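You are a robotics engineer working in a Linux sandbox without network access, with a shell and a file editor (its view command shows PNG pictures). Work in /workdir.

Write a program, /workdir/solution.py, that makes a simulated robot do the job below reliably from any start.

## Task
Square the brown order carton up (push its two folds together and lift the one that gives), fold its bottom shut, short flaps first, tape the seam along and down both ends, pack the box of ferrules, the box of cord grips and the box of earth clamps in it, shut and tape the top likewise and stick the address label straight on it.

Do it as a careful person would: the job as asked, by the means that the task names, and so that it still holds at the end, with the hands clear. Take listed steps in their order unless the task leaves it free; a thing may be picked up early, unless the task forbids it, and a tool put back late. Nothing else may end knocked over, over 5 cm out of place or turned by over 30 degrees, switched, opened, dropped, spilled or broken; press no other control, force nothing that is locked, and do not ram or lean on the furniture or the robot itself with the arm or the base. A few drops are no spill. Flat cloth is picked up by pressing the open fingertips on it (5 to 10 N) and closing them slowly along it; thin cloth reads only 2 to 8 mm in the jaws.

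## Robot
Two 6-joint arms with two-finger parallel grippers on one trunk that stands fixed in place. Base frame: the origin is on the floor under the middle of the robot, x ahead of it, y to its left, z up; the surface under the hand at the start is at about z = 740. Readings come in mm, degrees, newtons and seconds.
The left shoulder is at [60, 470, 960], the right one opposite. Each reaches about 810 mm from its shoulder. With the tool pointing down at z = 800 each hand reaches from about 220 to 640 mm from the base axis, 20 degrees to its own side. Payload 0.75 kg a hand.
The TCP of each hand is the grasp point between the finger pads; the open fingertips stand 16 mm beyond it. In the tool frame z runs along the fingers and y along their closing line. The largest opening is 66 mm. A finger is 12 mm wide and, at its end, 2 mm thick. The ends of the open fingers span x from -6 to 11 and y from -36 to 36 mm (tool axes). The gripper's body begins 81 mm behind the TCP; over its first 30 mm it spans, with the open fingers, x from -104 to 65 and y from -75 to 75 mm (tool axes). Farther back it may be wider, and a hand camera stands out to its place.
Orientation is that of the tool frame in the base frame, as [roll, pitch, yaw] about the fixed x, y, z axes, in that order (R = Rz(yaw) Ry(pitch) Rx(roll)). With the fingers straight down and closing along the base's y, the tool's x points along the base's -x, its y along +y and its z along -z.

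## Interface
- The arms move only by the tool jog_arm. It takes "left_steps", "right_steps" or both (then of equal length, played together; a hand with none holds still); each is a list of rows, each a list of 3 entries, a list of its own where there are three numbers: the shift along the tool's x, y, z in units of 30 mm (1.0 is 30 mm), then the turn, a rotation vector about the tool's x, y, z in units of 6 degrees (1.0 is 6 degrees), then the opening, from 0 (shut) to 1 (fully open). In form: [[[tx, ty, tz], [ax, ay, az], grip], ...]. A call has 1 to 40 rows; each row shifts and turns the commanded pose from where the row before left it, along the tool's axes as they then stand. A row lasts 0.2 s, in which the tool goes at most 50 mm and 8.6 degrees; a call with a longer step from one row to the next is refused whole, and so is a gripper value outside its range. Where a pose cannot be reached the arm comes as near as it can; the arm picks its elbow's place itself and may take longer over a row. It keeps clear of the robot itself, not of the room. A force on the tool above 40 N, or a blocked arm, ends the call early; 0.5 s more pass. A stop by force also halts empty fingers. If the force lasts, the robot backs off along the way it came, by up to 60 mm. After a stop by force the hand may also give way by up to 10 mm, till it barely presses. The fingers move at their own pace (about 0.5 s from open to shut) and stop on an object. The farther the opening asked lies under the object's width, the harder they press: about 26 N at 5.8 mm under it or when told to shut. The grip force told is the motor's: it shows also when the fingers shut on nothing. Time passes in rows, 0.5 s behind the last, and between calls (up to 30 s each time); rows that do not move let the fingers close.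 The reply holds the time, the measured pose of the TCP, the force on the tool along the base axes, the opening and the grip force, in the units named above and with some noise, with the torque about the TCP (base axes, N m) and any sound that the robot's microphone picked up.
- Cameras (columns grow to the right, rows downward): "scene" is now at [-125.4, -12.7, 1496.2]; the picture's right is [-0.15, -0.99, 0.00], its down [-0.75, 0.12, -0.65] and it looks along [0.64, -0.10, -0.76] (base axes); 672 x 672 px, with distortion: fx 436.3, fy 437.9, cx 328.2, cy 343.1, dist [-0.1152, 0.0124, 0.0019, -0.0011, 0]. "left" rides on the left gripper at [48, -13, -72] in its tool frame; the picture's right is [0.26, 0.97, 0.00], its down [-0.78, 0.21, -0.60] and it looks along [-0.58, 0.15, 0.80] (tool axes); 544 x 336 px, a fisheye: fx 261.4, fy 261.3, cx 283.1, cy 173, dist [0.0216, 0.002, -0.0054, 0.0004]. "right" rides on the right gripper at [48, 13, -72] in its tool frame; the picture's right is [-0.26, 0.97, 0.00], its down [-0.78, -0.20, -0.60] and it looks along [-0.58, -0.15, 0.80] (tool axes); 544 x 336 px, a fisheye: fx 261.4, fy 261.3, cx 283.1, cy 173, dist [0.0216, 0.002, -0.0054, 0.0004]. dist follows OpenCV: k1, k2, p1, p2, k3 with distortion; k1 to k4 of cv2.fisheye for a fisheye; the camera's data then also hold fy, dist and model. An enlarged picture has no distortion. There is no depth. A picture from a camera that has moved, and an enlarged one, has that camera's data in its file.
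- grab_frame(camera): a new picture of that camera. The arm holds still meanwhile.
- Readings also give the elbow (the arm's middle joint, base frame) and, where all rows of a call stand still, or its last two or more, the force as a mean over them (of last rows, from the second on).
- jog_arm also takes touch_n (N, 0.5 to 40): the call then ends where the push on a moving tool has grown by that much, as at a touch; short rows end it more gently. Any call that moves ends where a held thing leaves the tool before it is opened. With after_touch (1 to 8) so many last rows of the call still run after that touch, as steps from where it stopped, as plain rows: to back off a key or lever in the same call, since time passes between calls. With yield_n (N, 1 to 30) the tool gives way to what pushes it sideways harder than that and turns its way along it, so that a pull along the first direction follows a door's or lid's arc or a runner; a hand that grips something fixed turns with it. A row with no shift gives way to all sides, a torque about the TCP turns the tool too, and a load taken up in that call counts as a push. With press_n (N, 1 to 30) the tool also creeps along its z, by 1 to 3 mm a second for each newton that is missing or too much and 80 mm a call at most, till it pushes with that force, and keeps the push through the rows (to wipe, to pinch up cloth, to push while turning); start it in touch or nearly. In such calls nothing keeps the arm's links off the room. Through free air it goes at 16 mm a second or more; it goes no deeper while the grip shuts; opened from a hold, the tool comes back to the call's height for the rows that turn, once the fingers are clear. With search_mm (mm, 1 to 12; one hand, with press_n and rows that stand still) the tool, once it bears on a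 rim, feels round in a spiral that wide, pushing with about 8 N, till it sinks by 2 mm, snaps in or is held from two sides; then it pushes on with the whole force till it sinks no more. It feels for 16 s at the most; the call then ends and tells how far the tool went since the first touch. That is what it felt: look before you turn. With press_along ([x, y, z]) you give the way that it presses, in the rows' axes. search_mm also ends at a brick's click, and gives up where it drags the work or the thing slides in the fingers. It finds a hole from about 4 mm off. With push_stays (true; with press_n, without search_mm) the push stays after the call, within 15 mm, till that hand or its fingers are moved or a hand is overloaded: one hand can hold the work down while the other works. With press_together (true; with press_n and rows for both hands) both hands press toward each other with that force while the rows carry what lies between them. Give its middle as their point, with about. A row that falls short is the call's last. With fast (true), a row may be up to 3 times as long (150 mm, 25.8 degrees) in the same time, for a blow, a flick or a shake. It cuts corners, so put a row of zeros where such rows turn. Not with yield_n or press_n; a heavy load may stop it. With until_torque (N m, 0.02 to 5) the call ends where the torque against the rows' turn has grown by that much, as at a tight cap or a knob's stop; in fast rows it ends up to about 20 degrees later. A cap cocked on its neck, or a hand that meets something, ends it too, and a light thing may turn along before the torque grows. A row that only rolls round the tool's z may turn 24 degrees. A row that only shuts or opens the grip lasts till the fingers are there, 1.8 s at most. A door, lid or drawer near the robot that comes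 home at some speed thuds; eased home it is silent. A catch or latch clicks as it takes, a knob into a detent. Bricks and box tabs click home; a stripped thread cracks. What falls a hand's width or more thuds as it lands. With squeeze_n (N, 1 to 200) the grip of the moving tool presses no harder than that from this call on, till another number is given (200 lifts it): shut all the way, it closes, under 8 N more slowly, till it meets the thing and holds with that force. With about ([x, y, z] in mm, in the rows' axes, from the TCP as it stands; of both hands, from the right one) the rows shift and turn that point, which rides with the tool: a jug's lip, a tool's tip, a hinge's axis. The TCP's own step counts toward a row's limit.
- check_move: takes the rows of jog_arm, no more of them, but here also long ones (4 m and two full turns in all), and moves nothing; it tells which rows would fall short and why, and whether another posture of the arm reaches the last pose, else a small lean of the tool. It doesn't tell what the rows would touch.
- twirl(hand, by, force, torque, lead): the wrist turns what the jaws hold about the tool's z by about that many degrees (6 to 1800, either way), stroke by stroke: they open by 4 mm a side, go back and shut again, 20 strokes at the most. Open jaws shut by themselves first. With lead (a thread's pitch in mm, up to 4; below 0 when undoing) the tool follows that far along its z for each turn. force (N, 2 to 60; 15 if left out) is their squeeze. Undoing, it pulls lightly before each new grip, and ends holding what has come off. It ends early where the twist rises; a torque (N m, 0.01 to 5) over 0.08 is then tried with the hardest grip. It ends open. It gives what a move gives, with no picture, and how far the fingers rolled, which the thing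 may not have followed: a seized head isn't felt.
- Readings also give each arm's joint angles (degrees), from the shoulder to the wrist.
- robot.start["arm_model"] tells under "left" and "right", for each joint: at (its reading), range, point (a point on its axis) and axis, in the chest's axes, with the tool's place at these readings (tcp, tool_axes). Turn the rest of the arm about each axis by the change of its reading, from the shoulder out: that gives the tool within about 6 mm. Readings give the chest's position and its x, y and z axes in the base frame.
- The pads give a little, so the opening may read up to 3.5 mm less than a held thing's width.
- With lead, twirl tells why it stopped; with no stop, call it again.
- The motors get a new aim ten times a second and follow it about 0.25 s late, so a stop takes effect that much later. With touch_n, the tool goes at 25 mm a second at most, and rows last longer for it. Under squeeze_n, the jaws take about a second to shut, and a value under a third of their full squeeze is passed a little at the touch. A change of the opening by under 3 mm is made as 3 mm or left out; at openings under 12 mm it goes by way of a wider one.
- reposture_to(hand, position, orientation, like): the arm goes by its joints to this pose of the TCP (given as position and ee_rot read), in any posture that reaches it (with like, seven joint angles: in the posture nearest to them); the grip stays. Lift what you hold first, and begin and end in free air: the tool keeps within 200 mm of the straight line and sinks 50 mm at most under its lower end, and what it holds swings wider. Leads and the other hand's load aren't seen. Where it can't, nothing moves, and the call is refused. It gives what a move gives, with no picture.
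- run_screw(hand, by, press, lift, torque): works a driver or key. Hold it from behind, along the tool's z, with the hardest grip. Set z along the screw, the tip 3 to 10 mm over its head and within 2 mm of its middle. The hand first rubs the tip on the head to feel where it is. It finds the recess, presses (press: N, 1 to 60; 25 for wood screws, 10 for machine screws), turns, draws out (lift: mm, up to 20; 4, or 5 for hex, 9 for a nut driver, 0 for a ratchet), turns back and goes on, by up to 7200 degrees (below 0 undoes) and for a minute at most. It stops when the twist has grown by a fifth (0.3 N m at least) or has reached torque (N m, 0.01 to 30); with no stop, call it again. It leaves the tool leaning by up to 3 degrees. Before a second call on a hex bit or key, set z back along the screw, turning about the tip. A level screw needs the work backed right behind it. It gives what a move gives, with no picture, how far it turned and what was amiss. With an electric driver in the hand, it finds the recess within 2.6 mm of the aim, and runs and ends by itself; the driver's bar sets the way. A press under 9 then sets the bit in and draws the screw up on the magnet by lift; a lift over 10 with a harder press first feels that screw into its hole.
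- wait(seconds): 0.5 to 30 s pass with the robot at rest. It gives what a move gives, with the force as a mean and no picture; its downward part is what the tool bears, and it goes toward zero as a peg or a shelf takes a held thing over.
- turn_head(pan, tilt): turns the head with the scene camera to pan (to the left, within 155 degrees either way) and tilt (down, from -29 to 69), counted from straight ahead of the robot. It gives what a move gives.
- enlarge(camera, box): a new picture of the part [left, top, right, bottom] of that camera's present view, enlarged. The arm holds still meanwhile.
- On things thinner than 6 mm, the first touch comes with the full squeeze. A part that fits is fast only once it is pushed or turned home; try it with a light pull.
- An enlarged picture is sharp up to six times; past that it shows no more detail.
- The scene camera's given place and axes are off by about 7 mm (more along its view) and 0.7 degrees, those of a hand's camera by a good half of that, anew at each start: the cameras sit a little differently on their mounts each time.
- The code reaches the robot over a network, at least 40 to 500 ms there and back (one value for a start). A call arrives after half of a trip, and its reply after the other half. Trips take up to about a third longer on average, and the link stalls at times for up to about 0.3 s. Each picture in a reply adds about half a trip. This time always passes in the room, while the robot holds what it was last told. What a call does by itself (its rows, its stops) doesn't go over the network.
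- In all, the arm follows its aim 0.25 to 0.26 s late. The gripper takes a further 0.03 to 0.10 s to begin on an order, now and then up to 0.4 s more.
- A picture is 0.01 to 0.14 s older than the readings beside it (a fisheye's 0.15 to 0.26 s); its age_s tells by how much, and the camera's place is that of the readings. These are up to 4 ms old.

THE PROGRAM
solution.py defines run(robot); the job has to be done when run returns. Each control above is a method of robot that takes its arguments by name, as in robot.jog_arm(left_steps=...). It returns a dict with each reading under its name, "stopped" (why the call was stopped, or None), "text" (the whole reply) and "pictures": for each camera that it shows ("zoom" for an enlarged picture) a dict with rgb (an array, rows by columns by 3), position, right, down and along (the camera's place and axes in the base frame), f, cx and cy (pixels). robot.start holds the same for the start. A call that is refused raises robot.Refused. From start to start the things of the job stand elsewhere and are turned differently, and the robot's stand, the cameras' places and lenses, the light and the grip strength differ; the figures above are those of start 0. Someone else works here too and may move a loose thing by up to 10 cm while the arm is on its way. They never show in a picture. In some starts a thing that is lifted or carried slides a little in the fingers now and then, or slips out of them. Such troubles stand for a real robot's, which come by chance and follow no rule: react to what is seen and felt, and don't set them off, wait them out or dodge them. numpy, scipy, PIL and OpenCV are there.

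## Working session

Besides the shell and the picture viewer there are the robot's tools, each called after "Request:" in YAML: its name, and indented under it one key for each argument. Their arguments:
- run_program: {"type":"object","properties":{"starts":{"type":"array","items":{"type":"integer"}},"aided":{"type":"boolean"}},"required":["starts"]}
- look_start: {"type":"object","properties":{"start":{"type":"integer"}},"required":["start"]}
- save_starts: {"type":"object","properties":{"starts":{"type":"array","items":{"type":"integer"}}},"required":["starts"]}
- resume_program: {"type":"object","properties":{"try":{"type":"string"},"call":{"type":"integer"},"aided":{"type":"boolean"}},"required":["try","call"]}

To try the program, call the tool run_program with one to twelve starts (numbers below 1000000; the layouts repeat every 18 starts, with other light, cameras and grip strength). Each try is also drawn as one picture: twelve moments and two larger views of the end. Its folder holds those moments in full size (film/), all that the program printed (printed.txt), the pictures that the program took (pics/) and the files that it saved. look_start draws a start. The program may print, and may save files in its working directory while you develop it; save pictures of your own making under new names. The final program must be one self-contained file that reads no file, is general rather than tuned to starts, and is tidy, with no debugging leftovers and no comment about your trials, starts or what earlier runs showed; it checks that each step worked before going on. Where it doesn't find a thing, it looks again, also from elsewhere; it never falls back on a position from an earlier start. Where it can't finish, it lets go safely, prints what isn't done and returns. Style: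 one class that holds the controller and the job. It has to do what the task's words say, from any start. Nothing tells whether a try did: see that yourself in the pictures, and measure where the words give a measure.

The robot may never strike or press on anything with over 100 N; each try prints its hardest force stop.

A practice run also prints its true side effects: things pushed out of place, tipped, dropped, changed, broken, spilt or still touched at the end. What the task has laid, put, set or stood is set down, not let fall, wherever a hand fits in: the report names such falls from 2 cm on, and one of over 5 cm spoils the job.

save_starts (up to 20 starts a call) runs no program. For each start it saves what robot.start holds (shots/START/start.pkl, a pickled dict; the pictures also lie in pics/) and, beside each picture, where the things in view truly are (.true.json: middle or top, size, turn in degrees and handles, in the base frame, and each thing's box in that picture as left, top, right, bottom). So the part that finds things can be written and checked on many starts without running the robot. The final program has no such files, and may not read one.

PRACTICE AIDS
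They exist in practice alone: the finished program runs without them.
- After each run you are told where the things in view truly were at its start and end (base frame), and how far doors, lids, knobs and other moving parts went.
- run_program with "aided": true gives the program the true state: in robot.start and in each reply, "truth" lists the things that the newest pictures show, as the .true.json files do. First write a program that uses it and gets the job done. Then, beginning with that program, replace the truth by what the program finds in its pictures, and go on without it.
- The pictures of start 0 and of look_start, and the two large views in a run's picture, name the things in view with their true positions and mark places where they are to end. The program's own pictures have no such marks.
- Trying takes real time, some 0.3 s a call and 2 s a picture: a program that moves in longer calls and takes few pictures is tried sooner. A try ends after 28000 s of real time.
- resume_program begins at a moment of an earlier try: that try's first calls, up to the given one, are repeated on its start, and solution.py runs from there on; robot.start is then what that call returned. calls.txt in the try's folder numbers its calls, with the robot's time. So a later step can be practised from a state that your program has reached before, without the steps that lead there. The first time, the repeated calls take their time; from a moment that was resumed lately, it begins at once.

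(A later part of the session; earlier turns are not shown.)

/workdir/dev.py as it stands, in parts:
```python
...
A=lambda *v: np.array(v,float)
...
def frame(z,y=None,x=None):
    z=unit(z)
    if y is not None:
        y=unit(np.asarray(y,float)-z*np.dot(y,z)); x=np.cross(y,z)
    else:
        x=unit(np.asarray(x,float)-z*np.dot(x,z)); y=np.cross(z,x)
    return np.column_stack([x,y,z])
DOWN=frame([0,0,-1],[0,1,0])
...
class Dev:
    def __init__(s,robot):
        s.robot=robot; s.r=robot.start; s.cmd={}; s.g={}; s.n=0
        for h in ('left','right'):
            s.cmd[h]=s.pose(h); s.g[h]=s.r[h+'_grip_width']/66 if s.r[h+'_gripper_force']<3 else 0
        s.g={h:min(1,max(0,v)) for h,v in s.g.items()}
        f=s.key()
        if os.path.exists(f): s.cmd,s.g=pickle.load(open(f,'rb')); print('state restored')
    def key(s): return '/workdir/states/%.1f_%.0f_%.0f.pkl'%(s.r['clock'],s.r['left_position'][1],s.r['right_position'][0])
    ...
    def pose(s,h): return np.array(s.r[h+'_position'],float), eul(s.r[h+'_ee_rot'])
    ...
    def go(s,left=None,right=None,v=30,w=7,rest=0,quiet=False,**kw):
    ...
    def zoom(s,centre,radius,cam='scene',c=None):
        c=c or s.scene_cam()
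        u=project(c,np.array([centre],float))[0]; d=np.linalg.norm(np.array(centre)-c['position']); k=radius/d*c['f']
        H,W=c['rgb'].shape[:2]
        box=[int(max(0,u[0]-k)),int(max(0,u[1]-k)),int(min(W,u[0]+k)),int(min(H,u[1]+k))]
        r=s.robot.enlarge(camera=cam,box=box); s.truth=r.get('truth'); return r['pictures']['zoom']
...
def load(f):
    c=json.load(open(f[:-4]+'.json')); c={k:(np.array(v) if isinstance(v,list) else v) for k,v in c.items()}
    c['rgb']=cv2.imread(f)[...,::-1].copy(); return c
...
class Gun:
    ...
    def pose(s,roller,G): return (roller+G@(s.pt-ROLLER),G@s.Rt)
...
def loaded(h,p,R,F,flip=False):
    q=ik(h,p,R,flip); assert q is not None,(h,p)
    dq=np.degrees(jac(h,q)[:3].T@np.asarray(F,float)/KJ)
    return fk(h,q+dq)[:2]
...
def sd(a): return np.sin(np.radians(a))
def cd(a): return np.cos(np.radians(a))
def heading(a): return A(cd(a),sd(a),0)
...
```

Request:
resume_program:
  try: "038_start3"
  call: 21
  aided: true

```text
start 3: the program ran to its end; ended at 64 s after 13 calls; force stops 1, the hardest at 46 N; side effects: none; picture: runs/039_start3/film.png
truly, at the start (base frame, mm): brown order carton middle [385.0, -100.0, 742.0], turned -75.0 degrees; box of ferrules middle [299.0, 115.0, 765.0], turned -87.0 degrees; brown order carton inside top [337.0, -113.0, 813.0], turned -75.0 degrees; box of cord grips middle [391.0, 115.0, 766.0], turned -94.0 degrees; box of earth clamps middle [483.0, 115.0, 764.0], turned -88.0 degrees; address label middle [470.0, 266.0, 815.0], turned -87.0 degrees; order tray middle [391.0, 115.0, 745.0], turned -90.0 degrees; brown order carton left bottom flap middle [293.0, -93.0, 748.0], turned to 0.0 degrees (shut 90.0, open 0.0); brown order carton front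 bottom flap middle [297.0, -124.0, 742.0], turned to 0.0 degrees (shut 90.0, open 0.0); brown order carton left wall middle [377.0, -71.0, 748.0], turned to 2.0 degrees (shut 90.0, open 0.0); label feeder middle [503.0, 268.0, 777.0], turned -87.0 degrees; brown order carton left top flap middle [462.0, -48.0, 748.0], turned to 0.0 degrees (shut 90.0, open 0.0); brown order carton back bottom flap middle [333.0, -259.0, 751.0], turned to 0.0 degrees (shut 90.0, open 0.0); brown order carton front top flap middle [473.0, -76.0, 742.0], turned to 0.0 degrees (shut 90.0, open 0.0); brown order carton back wall middle [421.0, -235.0, 751.0], turned to 178.0 degrees (shut 90.0, open 0.0); brown order carton back top flap middle [510.0, -211.0, 751.0], turned to 0.0 degrees (shut 90.0, open 0.0)
truly, at the end (base frame, mm): brown order carton middle [353.0, -116.0, 742.0], turned -93.0 degrees; box of ferrules middle [299.0, 115.0, 765.0], turned -87.0 degrees; brown order carton inside top [303.0, -113.0, 813.0], turned -93.0 degrees; box of cord grips middle [391.0, 115.0, 766.0], turned -94.0 degrees; box of earth clamps middle [483.0, 115.0, 764.0], turned -88.0 degrees; address label middle [470.0, 266.0, 815.0], turned -87.0 degrees; brown order carton left wall middle [355.0, -83.0, 764.0], turned to 15.1 degrees (shut 90.0, open 0.0); brown order carton right wall middle [343.0, -284.0, 760.0], turned to 15.1 degrees (shut 90.0, open 0.0); brown order carton back wall middle [345.0, -251.0, 782.0], turned to 164.9 degrees (shut 90.0, open 0.0); order tray middle [391.0, 115.0, 745.0], turned -90.0 degrees; brown order carton left bottom flap middle [267.0, -78.0, 764.0], turned to 0.1 degrees (shut 90.0, open 0.0); brown order carton right top flap middle [430.0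, -289.0, 760.0], turned to -0.0 degrees (shut 90.0, open 0.0); brown order carton left top flap middle [442.0, -88.0, 764.0], turned to 0.0 degrees (shut 90.0, open 0.0); brown order carton right bottom flap middle [255.0, -279.0, 760.0], turned to -0.1 degrees (shut 90.0, open 0.0); brown order carton back top flap middle [436.0, -256.0, 782.0], turned to 0.0 degrees (shut 90.0, open 0.0); brown order carton back bottom flap middle [253.0, -245.0, 782.0], turned to 0.0 degrees (shut 90.0, open 0.0)
truly, parts that move: brown order carton left bottom flap turns from 90 (shut) to 0 (open) degrees: 0 at the start, 0 to 0.1 on the way, 0.1 at the end; brown order carton front bottom flap turns from 90 (shut) to 0 (open) degrees: 0 at the start, 0 to 0.5 on the way, 0.5 at the end; brown order carton left wall turns from 90 (shut) to 0 (open) degrees: 2 at the start, 2 to 44.1 on the way, 15.1 at the end; brown order carton left top flap turns from 90 (shut) to 0 (open) degrees: 0 at the start, 0 to 0 on the way, 0 at the end; brown order carton back bottom flap turns from 90 (shut) to 0 (open) degrees: 0 at the start, 0 to 0 on the way, 0 at the end; brown order carton front top flap turns from 90 (shut) to 0 (open) degrees: 0 at the start, 0 to 0.6 on the way, 0.6 at the end; brown order carton back wall turns from 90 (shut) to 0 (open) degrees: 178 at the start, 135.9 to 178 on the way, 164.9 at the end; brown order carton back top flap turns from 90 (shut) to 0 (open) degrees: 0 at the start, 0 to 0 on the way, 0 at the end
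state restored
t41 L p [343.3 -15.4 765.5] err [ 22.5  28.7 -27.4] [3.8 1.5 2.4] F [ 8.8  3.1 -7.1] w 0.0 15.7 q [ 55  45  82  26  35 126]
t41 R p [ 326.6 -341.3  809. ] err [ -2.1 -18.4  -7.4] [-1.5  0.8 -0.6] F [ -1.3 -14.8  -1.3] w 66.0 0.6 q [ 13   9 136  34  35 -15]
   C theta 18.3 ([338.0, -132.0, 745.0], -91.0, 2) {}
t44 L p [351.6 -10.8 787.9] err [ 29.2  31.  -24.4] [3.5 1.4 3.1] F [ 8.2  8.4 -4.8] w 0.0 15.2 q [ 53  42  85  31  34 121]
t44 R p [ 334.2 -335.1  824.3] err [  5.7 -25.   -6. ] [-2.  -0.4 -1.4] F [  1.3 -21.7   3.3] w 66.0 1.4 q [ 10   8 136  45  39 -26]
   C theta 30.4 ([346.0, -127.0, 756.0], -91.0, 8) {}
t47 L p [362.2 -10.2 816.1] err [ 39.5  34.  -15.8] [2.8 0.7 3.9] F [ 6.5 16.2  2.5] w 0.0 15.4 q [ 51  38  88  41  32 112]
t47 R p [ 340.2 -327.3  836.1] err [ 11.3 -35.2  -5.1] [-2.2 -0.8 -3.2] F [ -2.6 -31.7  11.8] w 66.0 0.8 q [  7   8 137  54  42 -34]
   C theta 44.1 ([355.0, -123.0, 770.0], -92.0, 17) {}
   ! stops so far: 1, the hardest at 46 N | stopped in row 3 (right hand): the force on the tool passed its limit at 46 N (the readings are from after the stop); the commanded pose is now the measured one
t48 L p [369.4  -7.1 820.7] err [0. 0. 0.] [0. 0. 0.] F [-1.8  3.9  1.9] w 0.0 15.8 q [ 50  38  88  42  32 110]
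t48 R p [ 341.2 -326.4  838. ] err [0. 0. 0.] [0. 0. 0.] F [ 0.1 -0.4  0.6] w 66.0 0.4 q [  6   8 137  55  42 -34]
   C theta 42.3 ([359.0, -120.0, 775.0], -93.0, 17) {}
   ! stops so far: 1, the hardest at 46 N
t52 L p [365.6  18.8 842.2] err [-4.3 -4.1 -8.5] [ 0.4  0.8 -0.4] F [ 5.4 -6.3 -3.7] w 0.0 14.8 q [ 48  32  94  42  34 108]
t52 R p [ 335.9 -353.9  862.6] err [-4.8  2.5 -5.4] [0.  0.6 0.4] F [ 0.5  1.5 -5.3] w 65.7 0.1 q [  1   3 137  48  49 -31]
   C theta 15.1 ([353.0, -116.0, 742.0], -93.0, 0) {}
   C theta 15.1 ([353.0, -116.0, 742.0], -93.0, 0) {}
```

```bash
cd /workdir; cat $(ls -d runs/* | tail -1)/printed.txt | grep -v touch| head -14| cut -c1-170
```

```text
state restored
t41 L p [343.3 -15.4 765.5] err [ 22.5  28.7 -27.4] [3.8 1.5 2.4] F [ 8.8  3.1 -7.1] w 0.0 15.7 q [ 55  45  82  26  35 126]
t41 R p [ 326.6 -341.3  809. ] err [ -2.1 -18.4  -7.4] [-1.5  0.8 -0.6] F [ -1.3 -14.8  -1.3] w 66.0 0.6 q [ 13   9 136  34  35 -15]
   C theta 18.3 ([338.0, -132.0, 745.0], -91.0, 2) {}
t44 L p [351.6 -10.8 787.9] err [ 29.2  31.  -24.4] [3.5 1.4 3.1] F [ 8.2  8.4 -4.8] w 0.0 15.2 q [ 53  42  85  31  34 121]
t44 R p [ 334.2 -335.1  824.3] err [  5.7 -25.   -6. ] [-2.  -0.4 -1.4] F [  1.3 -21.7   3.3] w 66.0 1.4 q [ 10   8 136  45  39 -26]
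   C theta 30.4 ([346.0, -127.0, 756.0], -91.0, 8) {}
t47 L p [362.2 -10.2 816.1] err [ 39.5  34.  -15.8] [2.8 0.7 3.9] F [ 6.5 16.2  2.5] w 0.0 15.4 q [ 51  38  88  41  32 112]
t47 R p [ 340.2 -327.3  836.1] err [ 11.3 -35.2  -5.1] [-2.2 -0.8 -3.2] F [ -2.6 -31.7  11.8] w 66.0 0.8 q [  7   8 137  54  42 -34]
   C theta 44.1 ([355.0, -123.0, 770.0], -92.0, 17) {}
   ! stops so far: 1, the hardest at 46 N | stopped in row 3 (right hand): the force on the tool passed its limit at 46 N (the readings are from after the stop); the comm
t48 L p [369.4  -7.1 820.7] err [0. 0. 0.] [0. 0. 0.] F [-1.8  3.9  1.9] w 0.0 15.8 q [ 50  38  88  42  32 110]
t48 R p [ 341.2 -326.4  838. ] err [0. 0. 0.] [0. 0. 0.] F [ 0.1 -0.4  0.6] w 66.0 0.4 q [  6   8 137  55  42 -34]
   C theta 42.3 ([359.0, -120.0, 775.0], -93.0, 17) {}
```

Request:
resume_program:
  try: "038_start3"
  call: 27
  aided: true

```text
start 3: the program ran to its end; ended at 82 s after 19 calls; force stops 0; side effects: none; picture: runs/040_start3/film.png
truly, at the start (base frame, mm): brown order carton middle [385.0, -100.0, 742.0], turned -75.0 degrees; box of ferrules middle [299.0, 115.0, 765.0], turned -87.0 degrees; brown order carton inside top [337.0, -113.0, 813.0], turned -75.0 degrees; box of cord grips middle [391.0, 115.0, 766.0], turned -94.0 degrees; box of earth clamps middle [483.0, 115.0, 764.0], turned -88.0 degrees; address label middle [470.0, 266.0, 815.0], turned -87.0 degrees; order tray middle [391.0, 115.0, 745.0], turned -90.0 degrees; brown order carton left bottom flap middle [293.0, -93.0, 748.0], turned to 0.0 degrees (shut 90.0, open 0.0); brown order carton front bottom flap middle [297.0, -124.0, 742.0], turned to 0.0 degrees (shut 90.0, open 0.0); brown order carton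 left wall middle [377.0, -71.0, 748.0], turned to 2.0 degrees (shut 90.0, open 0.0); label feeder middle [503.0, 268.0, 777.0], turned -87.0 degrees; brown order carton left top flap middle [462.0, -48.0, 748.0], turned to 0.0 degrees (shut 90.0, open 0.0); brown order carton back bottom flap middle [333.0, -259.0, 751.0], turned to 0.0 degrees (shut 90.0, open 0.0); brown order carton front top flap middle [473.0, -76.0, 742.0], turned to 0.0 degrees (shut 90.0, open 0.0); brown order carton back wall middle [421.0, -235.0, 751.0], turned to 178.0 degrees (shut 90.0, open 0.0); brown order carton back top flap middle [510.0, -211.0, 751.0], turned to 0.0 degrees (shut 90.0, open 0.0)
truly, at the end (base frame, mm): brown order carton middle [310.0, -157.0, 742.0], turned -84.0 degrees; box of ferrules middle [299.0, 115.0, 765.0], turned -87.0 degrees; box of cord grips middle [391.0, 115.0, 766.0], turned -94.0 degrees; box of earth clamps middle [483.0, 115.0, 764.0], turned -88.0 degrees; address label middle [470.0, 266.0, 815.0], turned -87.0 degrees; brown order carton left wall middle [301.0, -76.0, 811.0], turned to 73.2 degrees (shut 90.0, open 0.0); brown order carton left top flap middle [388.0, -66.0, 811.0], turned to 0.0 degrees (shut 90.0, open 0.0); brown order carton back wall middle [315.0, -197.0, 880.0], turned to 106.8 degrees (shut 90.0, open 0.0); brown order carton left bottom flap middle [214.0, -85.0, 811.0], turned to 0.0 degrees (shut 90.0, open 0.0); brown order carton right wall middle [324.0, -278.0, 810.0], turned to 73.2 degrees (shut 90.0, open 0.0); brown order carton back top flap middle [405.0, -187.0, 880.0], turned to 0.0 degrees (shut 90.0, open 0.0); brown order carton back bottom flap middle [224.0, -207.0, 880.0], turned to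 0.0 degrees (shut 90.0, open 0.0); brown order carton right top flap middle [410.0, -269.0, 810.0], turned to -0.0 degrees (shut 90.0, open 0.0); brown order carton right bottom flap middle [237.0, -288.0, 810.0], turned to 0.0 degrees (shut 90.0, open 0.0); order tray middle [391.0, 115.0, 745.0], turned -90.0 degrees; brown order carton front bottom flap middle [219.0, -167.0, 742.0], turned to -0.0 degrees (shut 90.0, open 0.0)
truly, parts that move: brown order carton left bottom flap turns from 90 (shut) to 0 (open) degrees: 0 at the start, 0 to 0 on the way, 0 at the end; brown order carton front bottom flap turns from 90 (shut) to 0 (open) degrees: 0 at the start, -0.6 to 0.1 on the way, -0 at the end; brown order carton left wall turns from 90 (shut) to 0 (open) degrees: 2 at the start, 2 to 124.5 on the way, 73.2 at the end; brown order carton left top flap turns from 90 (shut) to 0 (open) degrees: 0 at the start, 0 to 0 on the way, 0 at the end; brown order carton back bottom flap turns from 90 (shut) to 0 (open) degrees: 0 at the start, 0 to 0 on the way, 0 at the end; brown order carton front top flap turns from 90 (shut) to 0 (open) degrees: 0 at the start, 0 to 0.1 on the way, 0.1 at the end; brown order carton back wall turns from 90 (shut) to 0 (open) degrees: 178 at the start, 55.5 to 178 on the way, 106.8 at the end; brown order carton back top flap turns from 90 (shut) to 0 (open) degrees: 0 at the start, 0 to 0 on the way, 0 at the end
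4 -30.8 775.5] err [  7.5  16.1 -22.6] [2.4 1.1 1.3] F [ 5.7 10.2 -5.7] w 0.0 15.7 q [ 57  44  82  26  34 126]
t50 R p [ 330.9 -282.5  896.1] err [ 4.3  1.4 10. ] [ 0.4 -1.3 -0.1] F [ -3.4 -14.9  23.3] w 66.0 0.5 q [ 23  -2 128  26  47   6]
   C theta 70.7 ([331.0, -149.0, 751.0], -87.0, 5) {}
t53 L p [308.8 -51.9 810.2] err [-15.3  -7.6  -6.9] [ 0.1  0.5 -1.3] F [ 5.9 -4.4 -5.3] w 0.0 15.2 q [ 59  40  84  33  32 121]
t53 R p [ 329.6 -256.2  911.7] err [ 2.6 15.3 11.8] [ 1.3 -2.   1.4] F [ 1.9 -2.1  9.8] w 65.1 0.2 q [ 23  -2 128  38  47  -4]
   C theta 100.9 ([320.0, -167.0, 768.0], -80.0, 16) {}
t56 L p [301.6 -58.9 830.6] err [-22.7 -12.1  -6.1] [-0.4  0.5 -2. ] F [ 6.8 -8.8 -5.7] w 0.0 15.4 q [ 58  38  87  45  30 110]
t56 R p [ 325.7 -239.2  918. ] err [-1.7 14.5  7.4] [ 0.8 -1.3  1.7] F [ 0.6 -1.8  2.4] w 66.0 0.6 q [ 23  -2 129  47  48 -10]
   C theta 114.8 ([314.0, -171.0, 780.0], -80.0, 21) {}
t59 L p [303.9 -63.5 847.5] err [-19.9 -12.8  -1. ] [-0.8  0.4 -1.7] F [ 4.7 -3.4 -1.2] w 0.0 15.2 q [ 58  36  88  53  29 103]
t59 R p [ 327.6 -227.3  920.8] err [0.3 7.7 4.7] [-0.1 -1.1  1. ] F [ 1.2 -6.4  1.4] w 66.0 1.0 q [ 23  -1 129  54  48 -15]
   C theta 124.5 ([312.0, -173.0, 791.0], -83.0, 25) {}
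t61 L p [304.5 -58.3 842. ] err [-22.8 -18.2  11. ] [-2.  -0.5 -2.2] F [-1.1  1.1  0.4] w 0.0 15.4 q [ 58  36  89  50  29 104]
t61 R p [ 325.1 -231.1  917.7] err [-4.3 16.   4.1] [ 0.9 -0.4  1.6] F [ 3.1  0.5 -0.6] w 66.0 0.5 q [ 23  -1 129  52  48 -13]
   C theta 120.6 ([310.0, -168.0, 786.0], -85.0, 25) {}
t64 L p [305.3 -51.7 828.4] err [-24.  -19.6  13.8] [-2.  -0.5 -2.1] F [0.6 0.  1.4] w 0.0 15.3 q [ 58  37  89  47  29 107]
t64 R p [ 326.1 -243.6  915.2] err [-4.6 18.4  6.1] [ 1.2 -0.   1.3] F [2.8 1.7 3.4] w 65.1 0.0 q [ 22  -1 130  48  48 -10]
   C theta 110.5 ([312.0, -164.0, 778.0], -85.0, 21) {}
t67 L p [307.6 -42.1 809.8] err [-22.5 -14.8   9.6] [-1.5 -0.4 -2.1] F [-4.6  8.2  2.4] w 0.0 15.6 q [ 58  39  88  39  30 115]
t67 R p [ 327.1 -257.8  911. ] err [-4.  16.5  8.4] [1.6 0.1 0.7] F [-2.3 -4.  11.6] w 64.8 0.0 q [ 22  -2 129  41  48  -4]
   C theta 82.4 ([310.0, -157.0, 742.0], -84.0, 0) {}
t70 L p [306.3 -14.6 830.1] err [-24.4 -17.3  -0.1] [-1.1 -0.  -2.3] F [ 4.  -8.2 -4.5] w 0.0 15.6 q [ 56  33  94  39  32 112]
t70 R p [ 324.3 -288.8  930.2] err [-6.3 15.5 -2.4] [0.8 0.9 1.2] F [ 2.1  0.9 -4. ] w 65.7 0.1 q [ 16  -6 129  37  55  -5]
   C theta 73.2 ([310.0, -157.0, 742.0], -84.0, 0) {}
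   C theta 73.2 ([310.0, -157.0, 742.0], -84.0, 0) {}
```

```bash
cd /workdir; cat $(ls -d runs/* | tail -1)/printed.txt | grep -v touch| head -14| cut -c1-170
```

```text
t50 L p [330.4 -30.8 775.5] err [  7.5  16.1 -22.6] [2.4 1.1 1.3] F [ 5.7 10.2 -5.7] w 0.0 15.7 q [ 57  44  82  26  34 126]
t50 R p [ 330.9 -282.5  896.1] err [ 4.3  1.4 10. ] [ 0.4 -1.3 -0.1] F [ -3.4 -14.9  23.3] w 66.0 0.5 q [ 23  -2 128  26  47   6]
   C theta 70.7 ([331.0, -149.0, 751.0], -87.0, 5) {}
t53 L p [308.8 -51.9 810.2] err [-15.3  -7.6  -6.9] [ 0.1  0.5 -1.3] F [ 5.9 -4.4 -5.3] w 0.0 15.2 q [ 59  40  84  33  32 121]
t53 R p [ 329.6 -256.2  911.7] err [ 2.6 15.3 11.8] [ 1.3 -2.   1.4] F [ 1.9 -2.1  9.8] w 65.1 0.2 q [ 23  -2 128  38  47  -4]
   C theta 100.9 ([320.0, -167.0, 768.0], -80.0, 16) {}
t56 L p [301.6 -58.9 830.6] err [-22.7 -12.1  -6.1] [-0.4  0.5 -2. ] F [ 6.8 -8.8 -5.7] w 0.0 15.4 q [ 58  38  87  45  30 110]
t56 R p [ 325.7 -239.2  918. ] err [-1.7 14.5  7.4] [ 0.8 -1.3  1.7] F [ 0.6 -1.8  2.4] w 66.0 0.6 q [ 23  -2 129  47  48 -10]
   C theta 114.8 ([314.0, -171.0, 780.0], -80.0, 21) {}
t59 L p [303.9 -63.5 847.5] err [-19.9 -12.8  -1. ] [-0.8  0.4 -1.7] F [ 4.7 -3.4 -1.2] w 0.0 15.2 q [ 58  36  88  53  29 103]
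t59 R p [ 327.6 -227.3  920.8] err [0.3 7.7 4.7] [-0.1 -1.1  1. ] F [ 1.2 -6.4  1.4] w 66.0 1.0 q [ 23  -1 129  54  48 -15]
   C theta 124.5 ([312.0, -173.0, 791.0], -83.0, 25) {}
t61 L p [304.5 -58.3 842. ] err [-22.8 -18.2  11. ] [-2.  -0.5 -2.2] F [-1.1  1.1  0.4] w 0.0 15.4 q [ 58  36  89  50  29 104]
t61 R p [ 325.1 -231.1  917.7] err [-4.3 16.   4.1] [ 0.9 -0.4  1.6] F [ 3.1  0.5 -0.6] w 66.0 0.5 q [ 23  -1 129  52  48 -13]
```

```bash
cd /workdir; ls states | grep -E "^(47|50)\." ; python3 - <<'E'
s=open('dev.py').read()
s=s.replace("""        f=s.key()
        if os.path.exists(f): s.cmd,s.g=pickle.load(open(f,'rb')); print('state restored')""","""        if s.r['clock']>0:
            best=None
            for f in os.listdir('/workdir/states'):
                t,a,b=map(float,f[:-4].split('_')); e=abs(t-s.r['clock'])+abs(a-s.r['left_position'][1])+abs(b-s.r['right_position'][0])
                if best is None or e<best[0]: best=(e,f)
            if best[0]<2.5: s.cmd,s.g=pickle.load(open('/workdir/states/'+best[1],'rb'))
            print('state restored' if best[0]<2.5 else 'NO STATE',best)""")
open('dev.py','w').write(s)
E
cat > solution.py <<'E'
import sys; sys.path.insert(0,'/workdir')
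from dev import *
def run(robot):
    d=Dev(robot)
    def look():
        d.zoom(A(350,-170,830),260); return d.carton()[0]
    u=heading(-92); n=np.cross(Z,u)
    RR=lambda t: frame(-u*sd(t)-Z*cd(t),x=-n)
    off=A(0,-np.sign(RR(15)[:,1]@-u)*33,16)
    at=lambda p,t:(p-RR(t)@off,RR(t))
    pr=d.pose('right')[0]+d.pose('right')[1]@off
    Rp=lambda th: 140*(cd(th)*u+sd(th)*Z)
    r0=pr-Rp(62)
    d.go(right=loaded('right',*at(r0+Rp(74),20),-4*u-6*Z),v=6,rest=2); look()
    p,R=d.pose('left')
    d.go(left=[(p-10*u+10*Z,R),(p-50*u+100*Z,R)],v=10,quiet=True); look()
    d.go(left=(A(330,200,1000),DOWN),quiet=True)
    for th,t,F in ((90,20,6),(110,15,5),(130,10,4),(110,15,2),(90,20,0),(75,20,0)):
        d.go(right=loaded('right',*at(r0+Rp(th),t),-F*.3*u-F*Z),v=6,rest=2); look()
    d.go(right=(d.cmd['right'][0]+20*u+50*Z,None),v=6,rest=3); look()
E
```

```text
47.1_-2_460.pkl
47.2_-25_322.pkl
47.2_34_431.pkl
47.4_-17_335.pkl
47.4_30_350.pkl
47.7_250_276.pkl
47.8_-63_323.pkl
50.0_-1_449.pkl
50.1_-21_323.pkl
50.2_-31_331.pkl
50.4_-63_323.pkl
50.5_-25_322.pkl
50.6_46_420.pkl
```

Request:
resume_program:
  try: "038_start3"
  call: 29
  aided: true

```text
start 3: the program ran to its end; ended at 85 s after 20 calls; force stops 0; side effects: none; picture: runs/041_start3/film.png
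truly, at the start (base frame, mm): brown order carton middle [385.0, -100.0, 742.0], turned -75.0 degrees; box of ferrules middle [299.0, 115.0, 765.0], turned -87.0 degrees; brown order carton inside top [337.0, -113.0, 813.0], turned -75.0 degrees; box of cord grips middle [391.0, 115.0, 766.0], turned -94.0 degrees; box of earth clamps middle [483.0, 115.0, 764.0], turned -88.0 degrees; address label middle [470.0, 266.0, 815.0], turned -87.0 degrees; order tray middle [391.0, 115.0, 745.0], turned -90.0 degrees; brown order carton left bottom flap middle [293.0, -93.0, 748.0], turned to 0.0 degrees (shut 90.0, open 0.0); brown order carton front bottom flap middle [297.0, -124.0, 742.0], turned to 0.0 degrees (shut 90.0, open 0.0); brown order carton left wall middle [377.0, -71.0, 748.0], turned to 2.0 degrees (shut 90.0, open 0.0); label feeder middle [503.0, 268.0, 777.0], turned -87.0 degrees; brown order carton left top flap middle [462.0, -48.0, 748.0], turned to 0.0 degrees (shut 90.0, open 0.0); brown order carton back bottom flap middle [333.0, -259.0, 751.0], turned to 0.0 degrees (shut 90.0, open 0.0); brown order carton front top flap middle [473.0, -76.0, 742.0], turned to 0.0 degrees (shut 90.0, open 0.0); brown order carton back wall middle [421.0, -235.0, 751.0], turned to 178.0 degrees (shut 90.0, open 0.0); brown order carton back top flap middle [510.0, -211.0, 751.0], turned to 0.0 degrees (shut 90.0, open 0.0)
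truly, at the end (base frame, mm): brown order carton middle [317.0, -66.0, 742.0], turned -93.0 degrees; box of ferrules middle [299.0, 115.0, 765.0], turned -87.0 degrees; brown order carton inside top [267.0, -64.0, 813.0], turned -93.0 degrees; box of cord grips middle [391.0, 115.0, 766.0], turned -94.0 degrees; box of earth clamps middle [483.0, 115.0, 764.0], turned -88.0 degrees; address label middle [470.0, 266.0, 815.0], turned -87.0 degrees; brown order carton back wall middle [310.0, -191.0, 808.0], turned to 153.6 degrees (shut 90.0, open 0.0); brown order carton right wall middle [308.0, -230.0, 773.0], turned to 26.4 degrees (shut 90.0, open 0.0); brown order carton back top flap middle [401.0, -196.0, 808.0], turned to -0.0 degrees (shut 90.0, open 0.0); brown order carton back bottom flap middle [219.0, -187.0, 808.0], turned to 0.1 degrees (shut 90.0, open 0.0); brown order carton right top flap middle [396.0, -234.0, 773.0], turned to 0.1 degrees (shut 90.0, open 0.0); brown order carton right bottom flap middle [221.0, -225.0, 773.0], turned to -0.1 degrees (shut 90.0, open 0.0); order tray middle [391.0, 115.0, 745.0], turned -90.0 degrees; label feeder middle [503.0, 268.0, 777.0], turned -87.0 degrees; brown order carton left wall middle [318.0, -28.0, 777.0], turned to 26.4 degrees (shut 90.0, open 0.0); brown order carton front top flap middle [408.0, -71.0, 742.0], turned to 1.1 degrees (shut 90.0, open 0.0)
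truly, parts that move: brown order carton left bottom flap turns from 90 (shut) to 0 (open) degrees: 0 at the start, 0 to 0.2 on the way, 0.2 at the end; brown order carton front bottom flap turns from 90 (shut) to 0 (open) degrees: 0 at the start, 0 to 1.2 on the way, 1.2 at the end; brown order carton left wall turns from 90 (shut) to 0 (open) degrees: 2 at the start, 2 to 70.7 on the way, 26.4 at the end; brown order carton left top flap turns from 90 (shut) to 0 (open) degrees: 0 at the start, 0 to 0.1 on the way, 0.1 at the end; brown order carton back bottom flap turns from 90 (shut) to 0 (open) degrees: 0 at the start, 0 to 0.1 on the way, 0.1 at the end; brown order carton front top flap turns from 90 (shut) to 0 (open) degrees: 0 at the start, 0 to 1.1 on the way, 1.1 at the end; brown order carton back wall turns from 90 (shut) to 0 (open) degrees: 178 at the start, 109.3 to 178 on the way, 153.6 at the end; brown order carton back top flap turns from 90 (shut) to 0 (open) degrees: 0 at the start, 0 to 0 on the way, -0 at the end
state restored (0.6999999999999993, '50.5_-25_322.pkl')
t52 R p [ 322.2 -265.1  899.6] err [ 4.2 -9.5  2.1] [-0.4 -0.9 -0.3] F [-1.5 -7.2  7.4] w 66.0 1.2 q [ 28  -2 127  23  47  15]
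   C theta 70.7 ([333.0, -144.0, 743.0], -92.0, 1) {}
   C theta 57.6 ([332.0, -86.0, 806.0], -95.0, 17) {}
   ! heard: thud
t63 R p [ 316.8 -225.   900. ] err [-2.9 -4.2 -1. ] [-0.1  0.2  0.4] F [-4.6 -4.1  0.5] w 65.7 0.0 q [ 35   2 123  22  47  22]
   C theta 26.4 ([317.0, -66.0, 742.0], -93.0, 0) {'front T': 1.1, 'front B': 1.2}
t67 R p [ 320.1 -175.2  890.2] err [-2.5 -4.5 -0.7] [-0.2  0.1  0.4] F [-5.6 -4.   0.2] w 65.7 0.0 q [ 43   9 114  14  49  36]
   C theta 26.4 ([317.0, -66.0, 742.0], -93.0, 0) {'front T': 1.1, 'front B': 1.2}
t70 R p [ 323.1 -130.6  864.8] err [-2.  -4.2 -0.4] [-0.4 -0.2  0.2] F [-4.  -5.4 -0.5] w 65.7 0.0 q [ 49  19 104   8  50  46]
   C theta 26.4 ([317.0, -66.0, 742.0], -93.0, 0) {'front T': 1.1, 'front B': 1.2}
t74 R p [ 323.2 -171.5  887.3] err [-2.  -1.6 -7.1] [-1.1  0.7  0.7] F [ 5.7  5.8 -0.7] w 65.7 0.1 q [ 43  10 112  14  49  36]
   C theta 26.4 ([317.0, -66.0, 742.0], -93.0, 0) {'front T': 1.1, 'front B': 1.2}
t77 R p [ 324.7 -220.1  903.2] err [-0.5 -0.6 -4.2] [-0.6  0.3  0.7] F [ 5.1  5.2 -2.2] w 65.7 0.1 q [ 35   2 121  22  47  22]
   C theta 26.4 ([317.0, -66.0, 742.0], -93.0, 0) {'front T': 1.1, 'front B': 1.2}
t81 R p [ 324.1 -256.3  898.6] err [ 0.1 -0.6 -4.1] [-0.5  0.4  0.7] F [ 6.5  4.2 -1.7] w 65.7 0.0 q [ 29   0 126  23  47  16]
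   C theta 26.4 ([317.0, -66.0, 742.0], -93.0, 0) {'front T': 1.1, 'front B': 1.2}
t84 R p [ 319.5 -276.9  945.8] err [-3.8 -1.2 -6.9] [-0.5  1.   0.8] F [ 0.5  0.5 -3.5] w 65.7 0.0 q [ 26  -7 123  21  58  17]
   C theta 26.4 ([317.0, -66.0, 742.0], -93.0, 0) {'front T': 1.1, 'front B': 1.2}
```

```bash
cd /workdir
cat > solution.py <<'E'
import sys; sys.path.insert(0,'/workdir')
from dev import *
def run(robot):
    d=Dev(robot)
    def look():
        d.zoom(A(350,-170,830),260); return d.carton()[0]
    u=heading(-92); n=np.cross(Z,u)
    RR=lambda t: frame(-u*sd(t)-Z*cd(t),x=-n)
    off=A(0,-np.sign(RR(15)[:,1]@-u)*33,16)
    at=lambda p,t:(p-RR(t)@off,RR(t))
    pr=d.pose('right')[0]+d.pose('right')[1]@off
    Rp=lambda th: 140*(cd(th)*u+sd(th)*Z)
    r0=pr-Rp(62)
    d.go(right=loaded('right',*at(r0+Rp(82),12),-3*u-3*Z),v=6,rest=2); look()
    d.go(right=loaded('right',*at(r0+Rp(82),12),-3*u-10*Z),v=6,rest=2); look()
    p,R=d.pose('left')
    d.go(left=(p-15*u+2*Z,R),v=4,rest=2); look()
    d.go(left=[(p-30*u+40*Z,R),(p-60*u+150*Z,R),(A(330,200,1000),DOWN)],quiet=True)
    for th,t,F in ((95,10,10),(110,5,6),(130,0,4),(110,5,2),(90,10,0),(75,10,0)):
        d.go(right=loaded('right',*at(r0+Rp(th),t),-F*.2*u-F*Z),v=6,rest=2); look()
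    d.go(right=(d.cmd['right'][0]+20*u+50*Z,None),v=6,rest=3); look()
E
```

```text
(no output)
```

Request:
resume_program:
  try: "038_start3"
  call: 29
  aided: true

```text
start 3: the program ran to its end; ended at 88 s after 22 calls; force stops 0; side effects: none; picture: runs/042_start3/film.png
truly, at the start (base frame, mm): brown order carton middle [385.0, -100.0, 742.0], turned -75.0 degrees; box of ferrules middle [299.0, 115.0, 765.0], turned -87.0 degrees; brown order carton inside top [337.0, -113.0, 813.0], turned -75.0 degrees; box of cord grips middle [391.0, 115.0, 766.0], turned -94.0 degrees; box of earth clamps middle [483.0, 115.0, 764.0], turned -88.0 degrees; address label middle [470.0, 266.0, 815.0], turned -87.0 degrees; order tray middle [391.0, 115.0, 745.0], turned -90.0 degrees; brown order carton left bottom flap middle [293.0, -93.0, 748.0], turned to 0.0 degrees (shut 90.0, open 0.0); brown order carton front bottom flap middle [297.0, -124.0, 742.0], turned to 0.0 degrees (shut 90.0, open 0.0); brown order carton left wall middle [377.0, -71.0, 748.0], turned to 2.0 degrees (shut 90.0, open 0.0); label feeder middle [503.0, 268.0, 777.0], turned -87.0 degrees; brown order carton left top flap middle [462.0, -48.0, 748.0], turned to 0.0 degrees (shut 90.0, open 0.0); brown order carton back bottom flap middle [333.0, -259.0, 751.0], turned to 0.0 degrees (shut 90.0, open 0.0); brown order carton front top flap middle [473.0, -76.0, 742.0], turned to 0.0 degrees (shut 90.0, open 0.0); brown order carton back wall middle [421.0, -235.0, 751.0], turned to 178.0 degrees (shut 90.0, open 0.0); brown order carton back top flap middle [510.0, -211.0, 751.0], turned to 0.0 degrees (shut 90.0, open 0.0)
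truly, at the end (base frame, mm): brown order carton middle [330.0, -169.0, 742.0], turned -91.0 degrees; box of ferrules middle [299.0, 115.0, 765.0], turned -87.0 degrees; box of cord grips middle [391.0, 115.0, 766.0], turned -94.0 degrees; box of earth clamps middle [483.0, 115.0, 764.0], turned -88.0 degrees; address label middle [470.0, 266.0, 815.0], turned -87.0 degrees; brown order carton back wall middle [330.0, -187.0, 884.0], turned to 97.3 degrees (shut 90.0, open 0.0); brown order carton right wall middle [328.0, -280.0, 813.0], turned to 82.7 degrees (shut 90.0, open 0.0); brown order carton back bottom flap middle [239.0, -184.0, 884.0], turned to 0.0 degrees (shut 90.0, open 0.0); brown order carton back top flap middle [421.0, -189.0, 884.0], turned to 0.0 degrees (shut 90.0, open 0.0); brown order carton right bottom flap middle [240.0, -277.0, 813.0], turned to 0.0 degrees (shut 90.0, open 0.0); brown order carton right top flap middle [415.0, -282.0, 813.0], turned to 0.0 degrees (shut 90.0, open 0.0); brown order carton left wall middle [333.0, -76.0, 813.0], turned to 82.7 degrees (shut 90.0, open 0.0); brown order carton front bottom flap middle [239.0, -167.0, 742.0], turned to 0.1 degrees (shut 90.0, open 0.0); brown order carton left bottom flap middle [245.0, -74.0, 813.0], turned to 0.0 degrees (shut 90.0, open 0.0); brown order carton left top flap middle [420.0, -78.0, 813.0], turned to 0.0 degrees (shut 90.0, open 0.0); order tray middle [391.0, 115.0, 745.0], turned -90.0 degrees
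truly, parts that move: brown order carton left bottom flap turns from 90 (shut) to 0 (open) degrees: 0 at the start, 0 to 0 on the way, 0 at the end; brown order carton front bottom flap turns from 90 (shut) to 0 (open) degrees: 0 at the start, 0 to 0.1 on the way, 0.1 at the end; brown order carton left wall turns from 90 (shut) to 0 (open) degrees: 2 at the start, 2 to 134.3 on the way, 82.7 at the end; brown order carton left top flap turns from 90 (shut) to 0 (open) degrees: 0 at the start, 0 to 0 on the way, 0 at the end; brown order carton back bottom flap turns from 90 (shut) to 0 (open) degrees: 0 at the start, 0 to 0 on the way, 0 at the end; brown order carton front top flap turns from 90 (shut) to 0 (open) degrees: 0 at the start, 0 to 0 on the way, 0 at the end; brown order carton back wall turns from 90 (shut) to 0 (open) degrees: 178 at the start, 45.7 to 178 on the way, 97.3 at the end; brown order carton back top flap turns from 90 (shut) to 0 (open) degrees: 0 at the start, 0 to 0 on the way, 0 at the end
state restored (0.6999999999999993, '50.5_-25_322.pkl')
t53 R p [ 323.3 -239.3  902.2] err [ 1.5 -7.   1.4] [-0.3 -0.4 -0.2] F [-4.3 -5.5  5.6] w 66.0 1.2 q [ 36   2 120  12  51  31]
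   C theta 80.0 ([333.0, -144.0, 744.0], -92.0, 1) {}
t56 R p [ 323.2 -239.8  902. ] err [ 7.1 -2.7  9.4] [ 0.6 -1.7 -0.1] F [ 0.7 -4.1 16.8] w 66.0 0.5 q [ 36   2 120  12  51  31]
   C theta 79.8 ([332.0, -145.0, 744.0], -91.0, 1) {}
t59 L p [332.  -17.5 760.3] err [-8.4 -7.3 -2.2] [ 0.1  0.1 -1. ] F [ 3.2 -9.5 -2.3] w 0.0 15.4 q [ 55  44  89  40  26 112]
   C theta 78.3 ([332.0, -144.0, 742.0], -91.0, 0) {}
t67 R p [ 323.8 -208.9  904.1] err [ 6.1 -2.1 13. ] [ 1.3 -1.8 -0.1] F [-2.6 -5.7 19.3] w 65.4 0.0 q [ 41   5 115   9  53  37]
   C theta 90.7 ([332.0, -143.0, 742.0], -92.0, 0) {}
t70 R p [ 323.7 -166.4  894.8] err [ 1.1  1.4 10.1] [ 1.1 -1.4  0.9] F [-0.2 -1.  11.7] w 64.8 0.1 q [ 48  13 106   4  57  46]
   C theta 107.5 ([332.0, -143.0, 742.0], -92.0, 0) {}
t74 R p [ 322.2 -124.5  862.2] err [-3.5 -1.   2.6] [ 0.5 -0.3  0.4] F [-3.5 -3.2  3.9] w 66.0 0.2 q [53 24 96  0 60 54]
   C theta 134.3 ([329.0, -158.0, 742.0], -92.0, 0) {}
t77 R p [ 321.1 -166.1  884.3] err [-4.5  0.3 -4.9] [-0.8  0.3  0.4] F [4.1 7.3 1. ] w 65.7 0.1 q [ 48  14 106   4  57  48]
   C theta 118.9 ([328.0, -168.0, 742.0], -92.0, 0) {}
t81 R p [ 321.5 -212.6  902. ] err [-3.9  2.7 -0.6] [-0.4  0.3  0.4] F [2.5 5.5 5.3] w 65.4 0.0 q [ 41   5 116   9  53  37]
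   C theta 100.5 ([329.0, -169.0, 742.0], -92.0, 0) {}
t84 R p [ 320.9 -247.7  903.8] err [-3.2  3.8  6. ] [ 0.3 -0.3  0.2] F [-1.7  1.2 16.4] w 65.4 0.0 q [ 36   1 121  10  52  32]
   C theta 86.5 ([330.0, -169.0, 742.0], -92.0, 0) {}
t88 R p [ 318.3 -274.3  940.4] err [-5.1 -2.8 -7.4] [-0.8  0.9  0.4] F [ 0.6  1.  -4.1] w 65.7 0.0 q [ 32  -5 119   9  61  30]
   C theta 82.7 ([330.0, -169.0, 742.0], -91.0, 0) {}
```

```bash
cd /workdir; ls; ls runs | tail -10
```

```text
__pycache__
dev.py
mont.py
pics
runs
shots
solution.py
start0
states
t1.py
v
033_start3
034_start3
035_start3
036_start3
037_start3
038_start3
039_start3
040_start3
041_start3
042_start3
```

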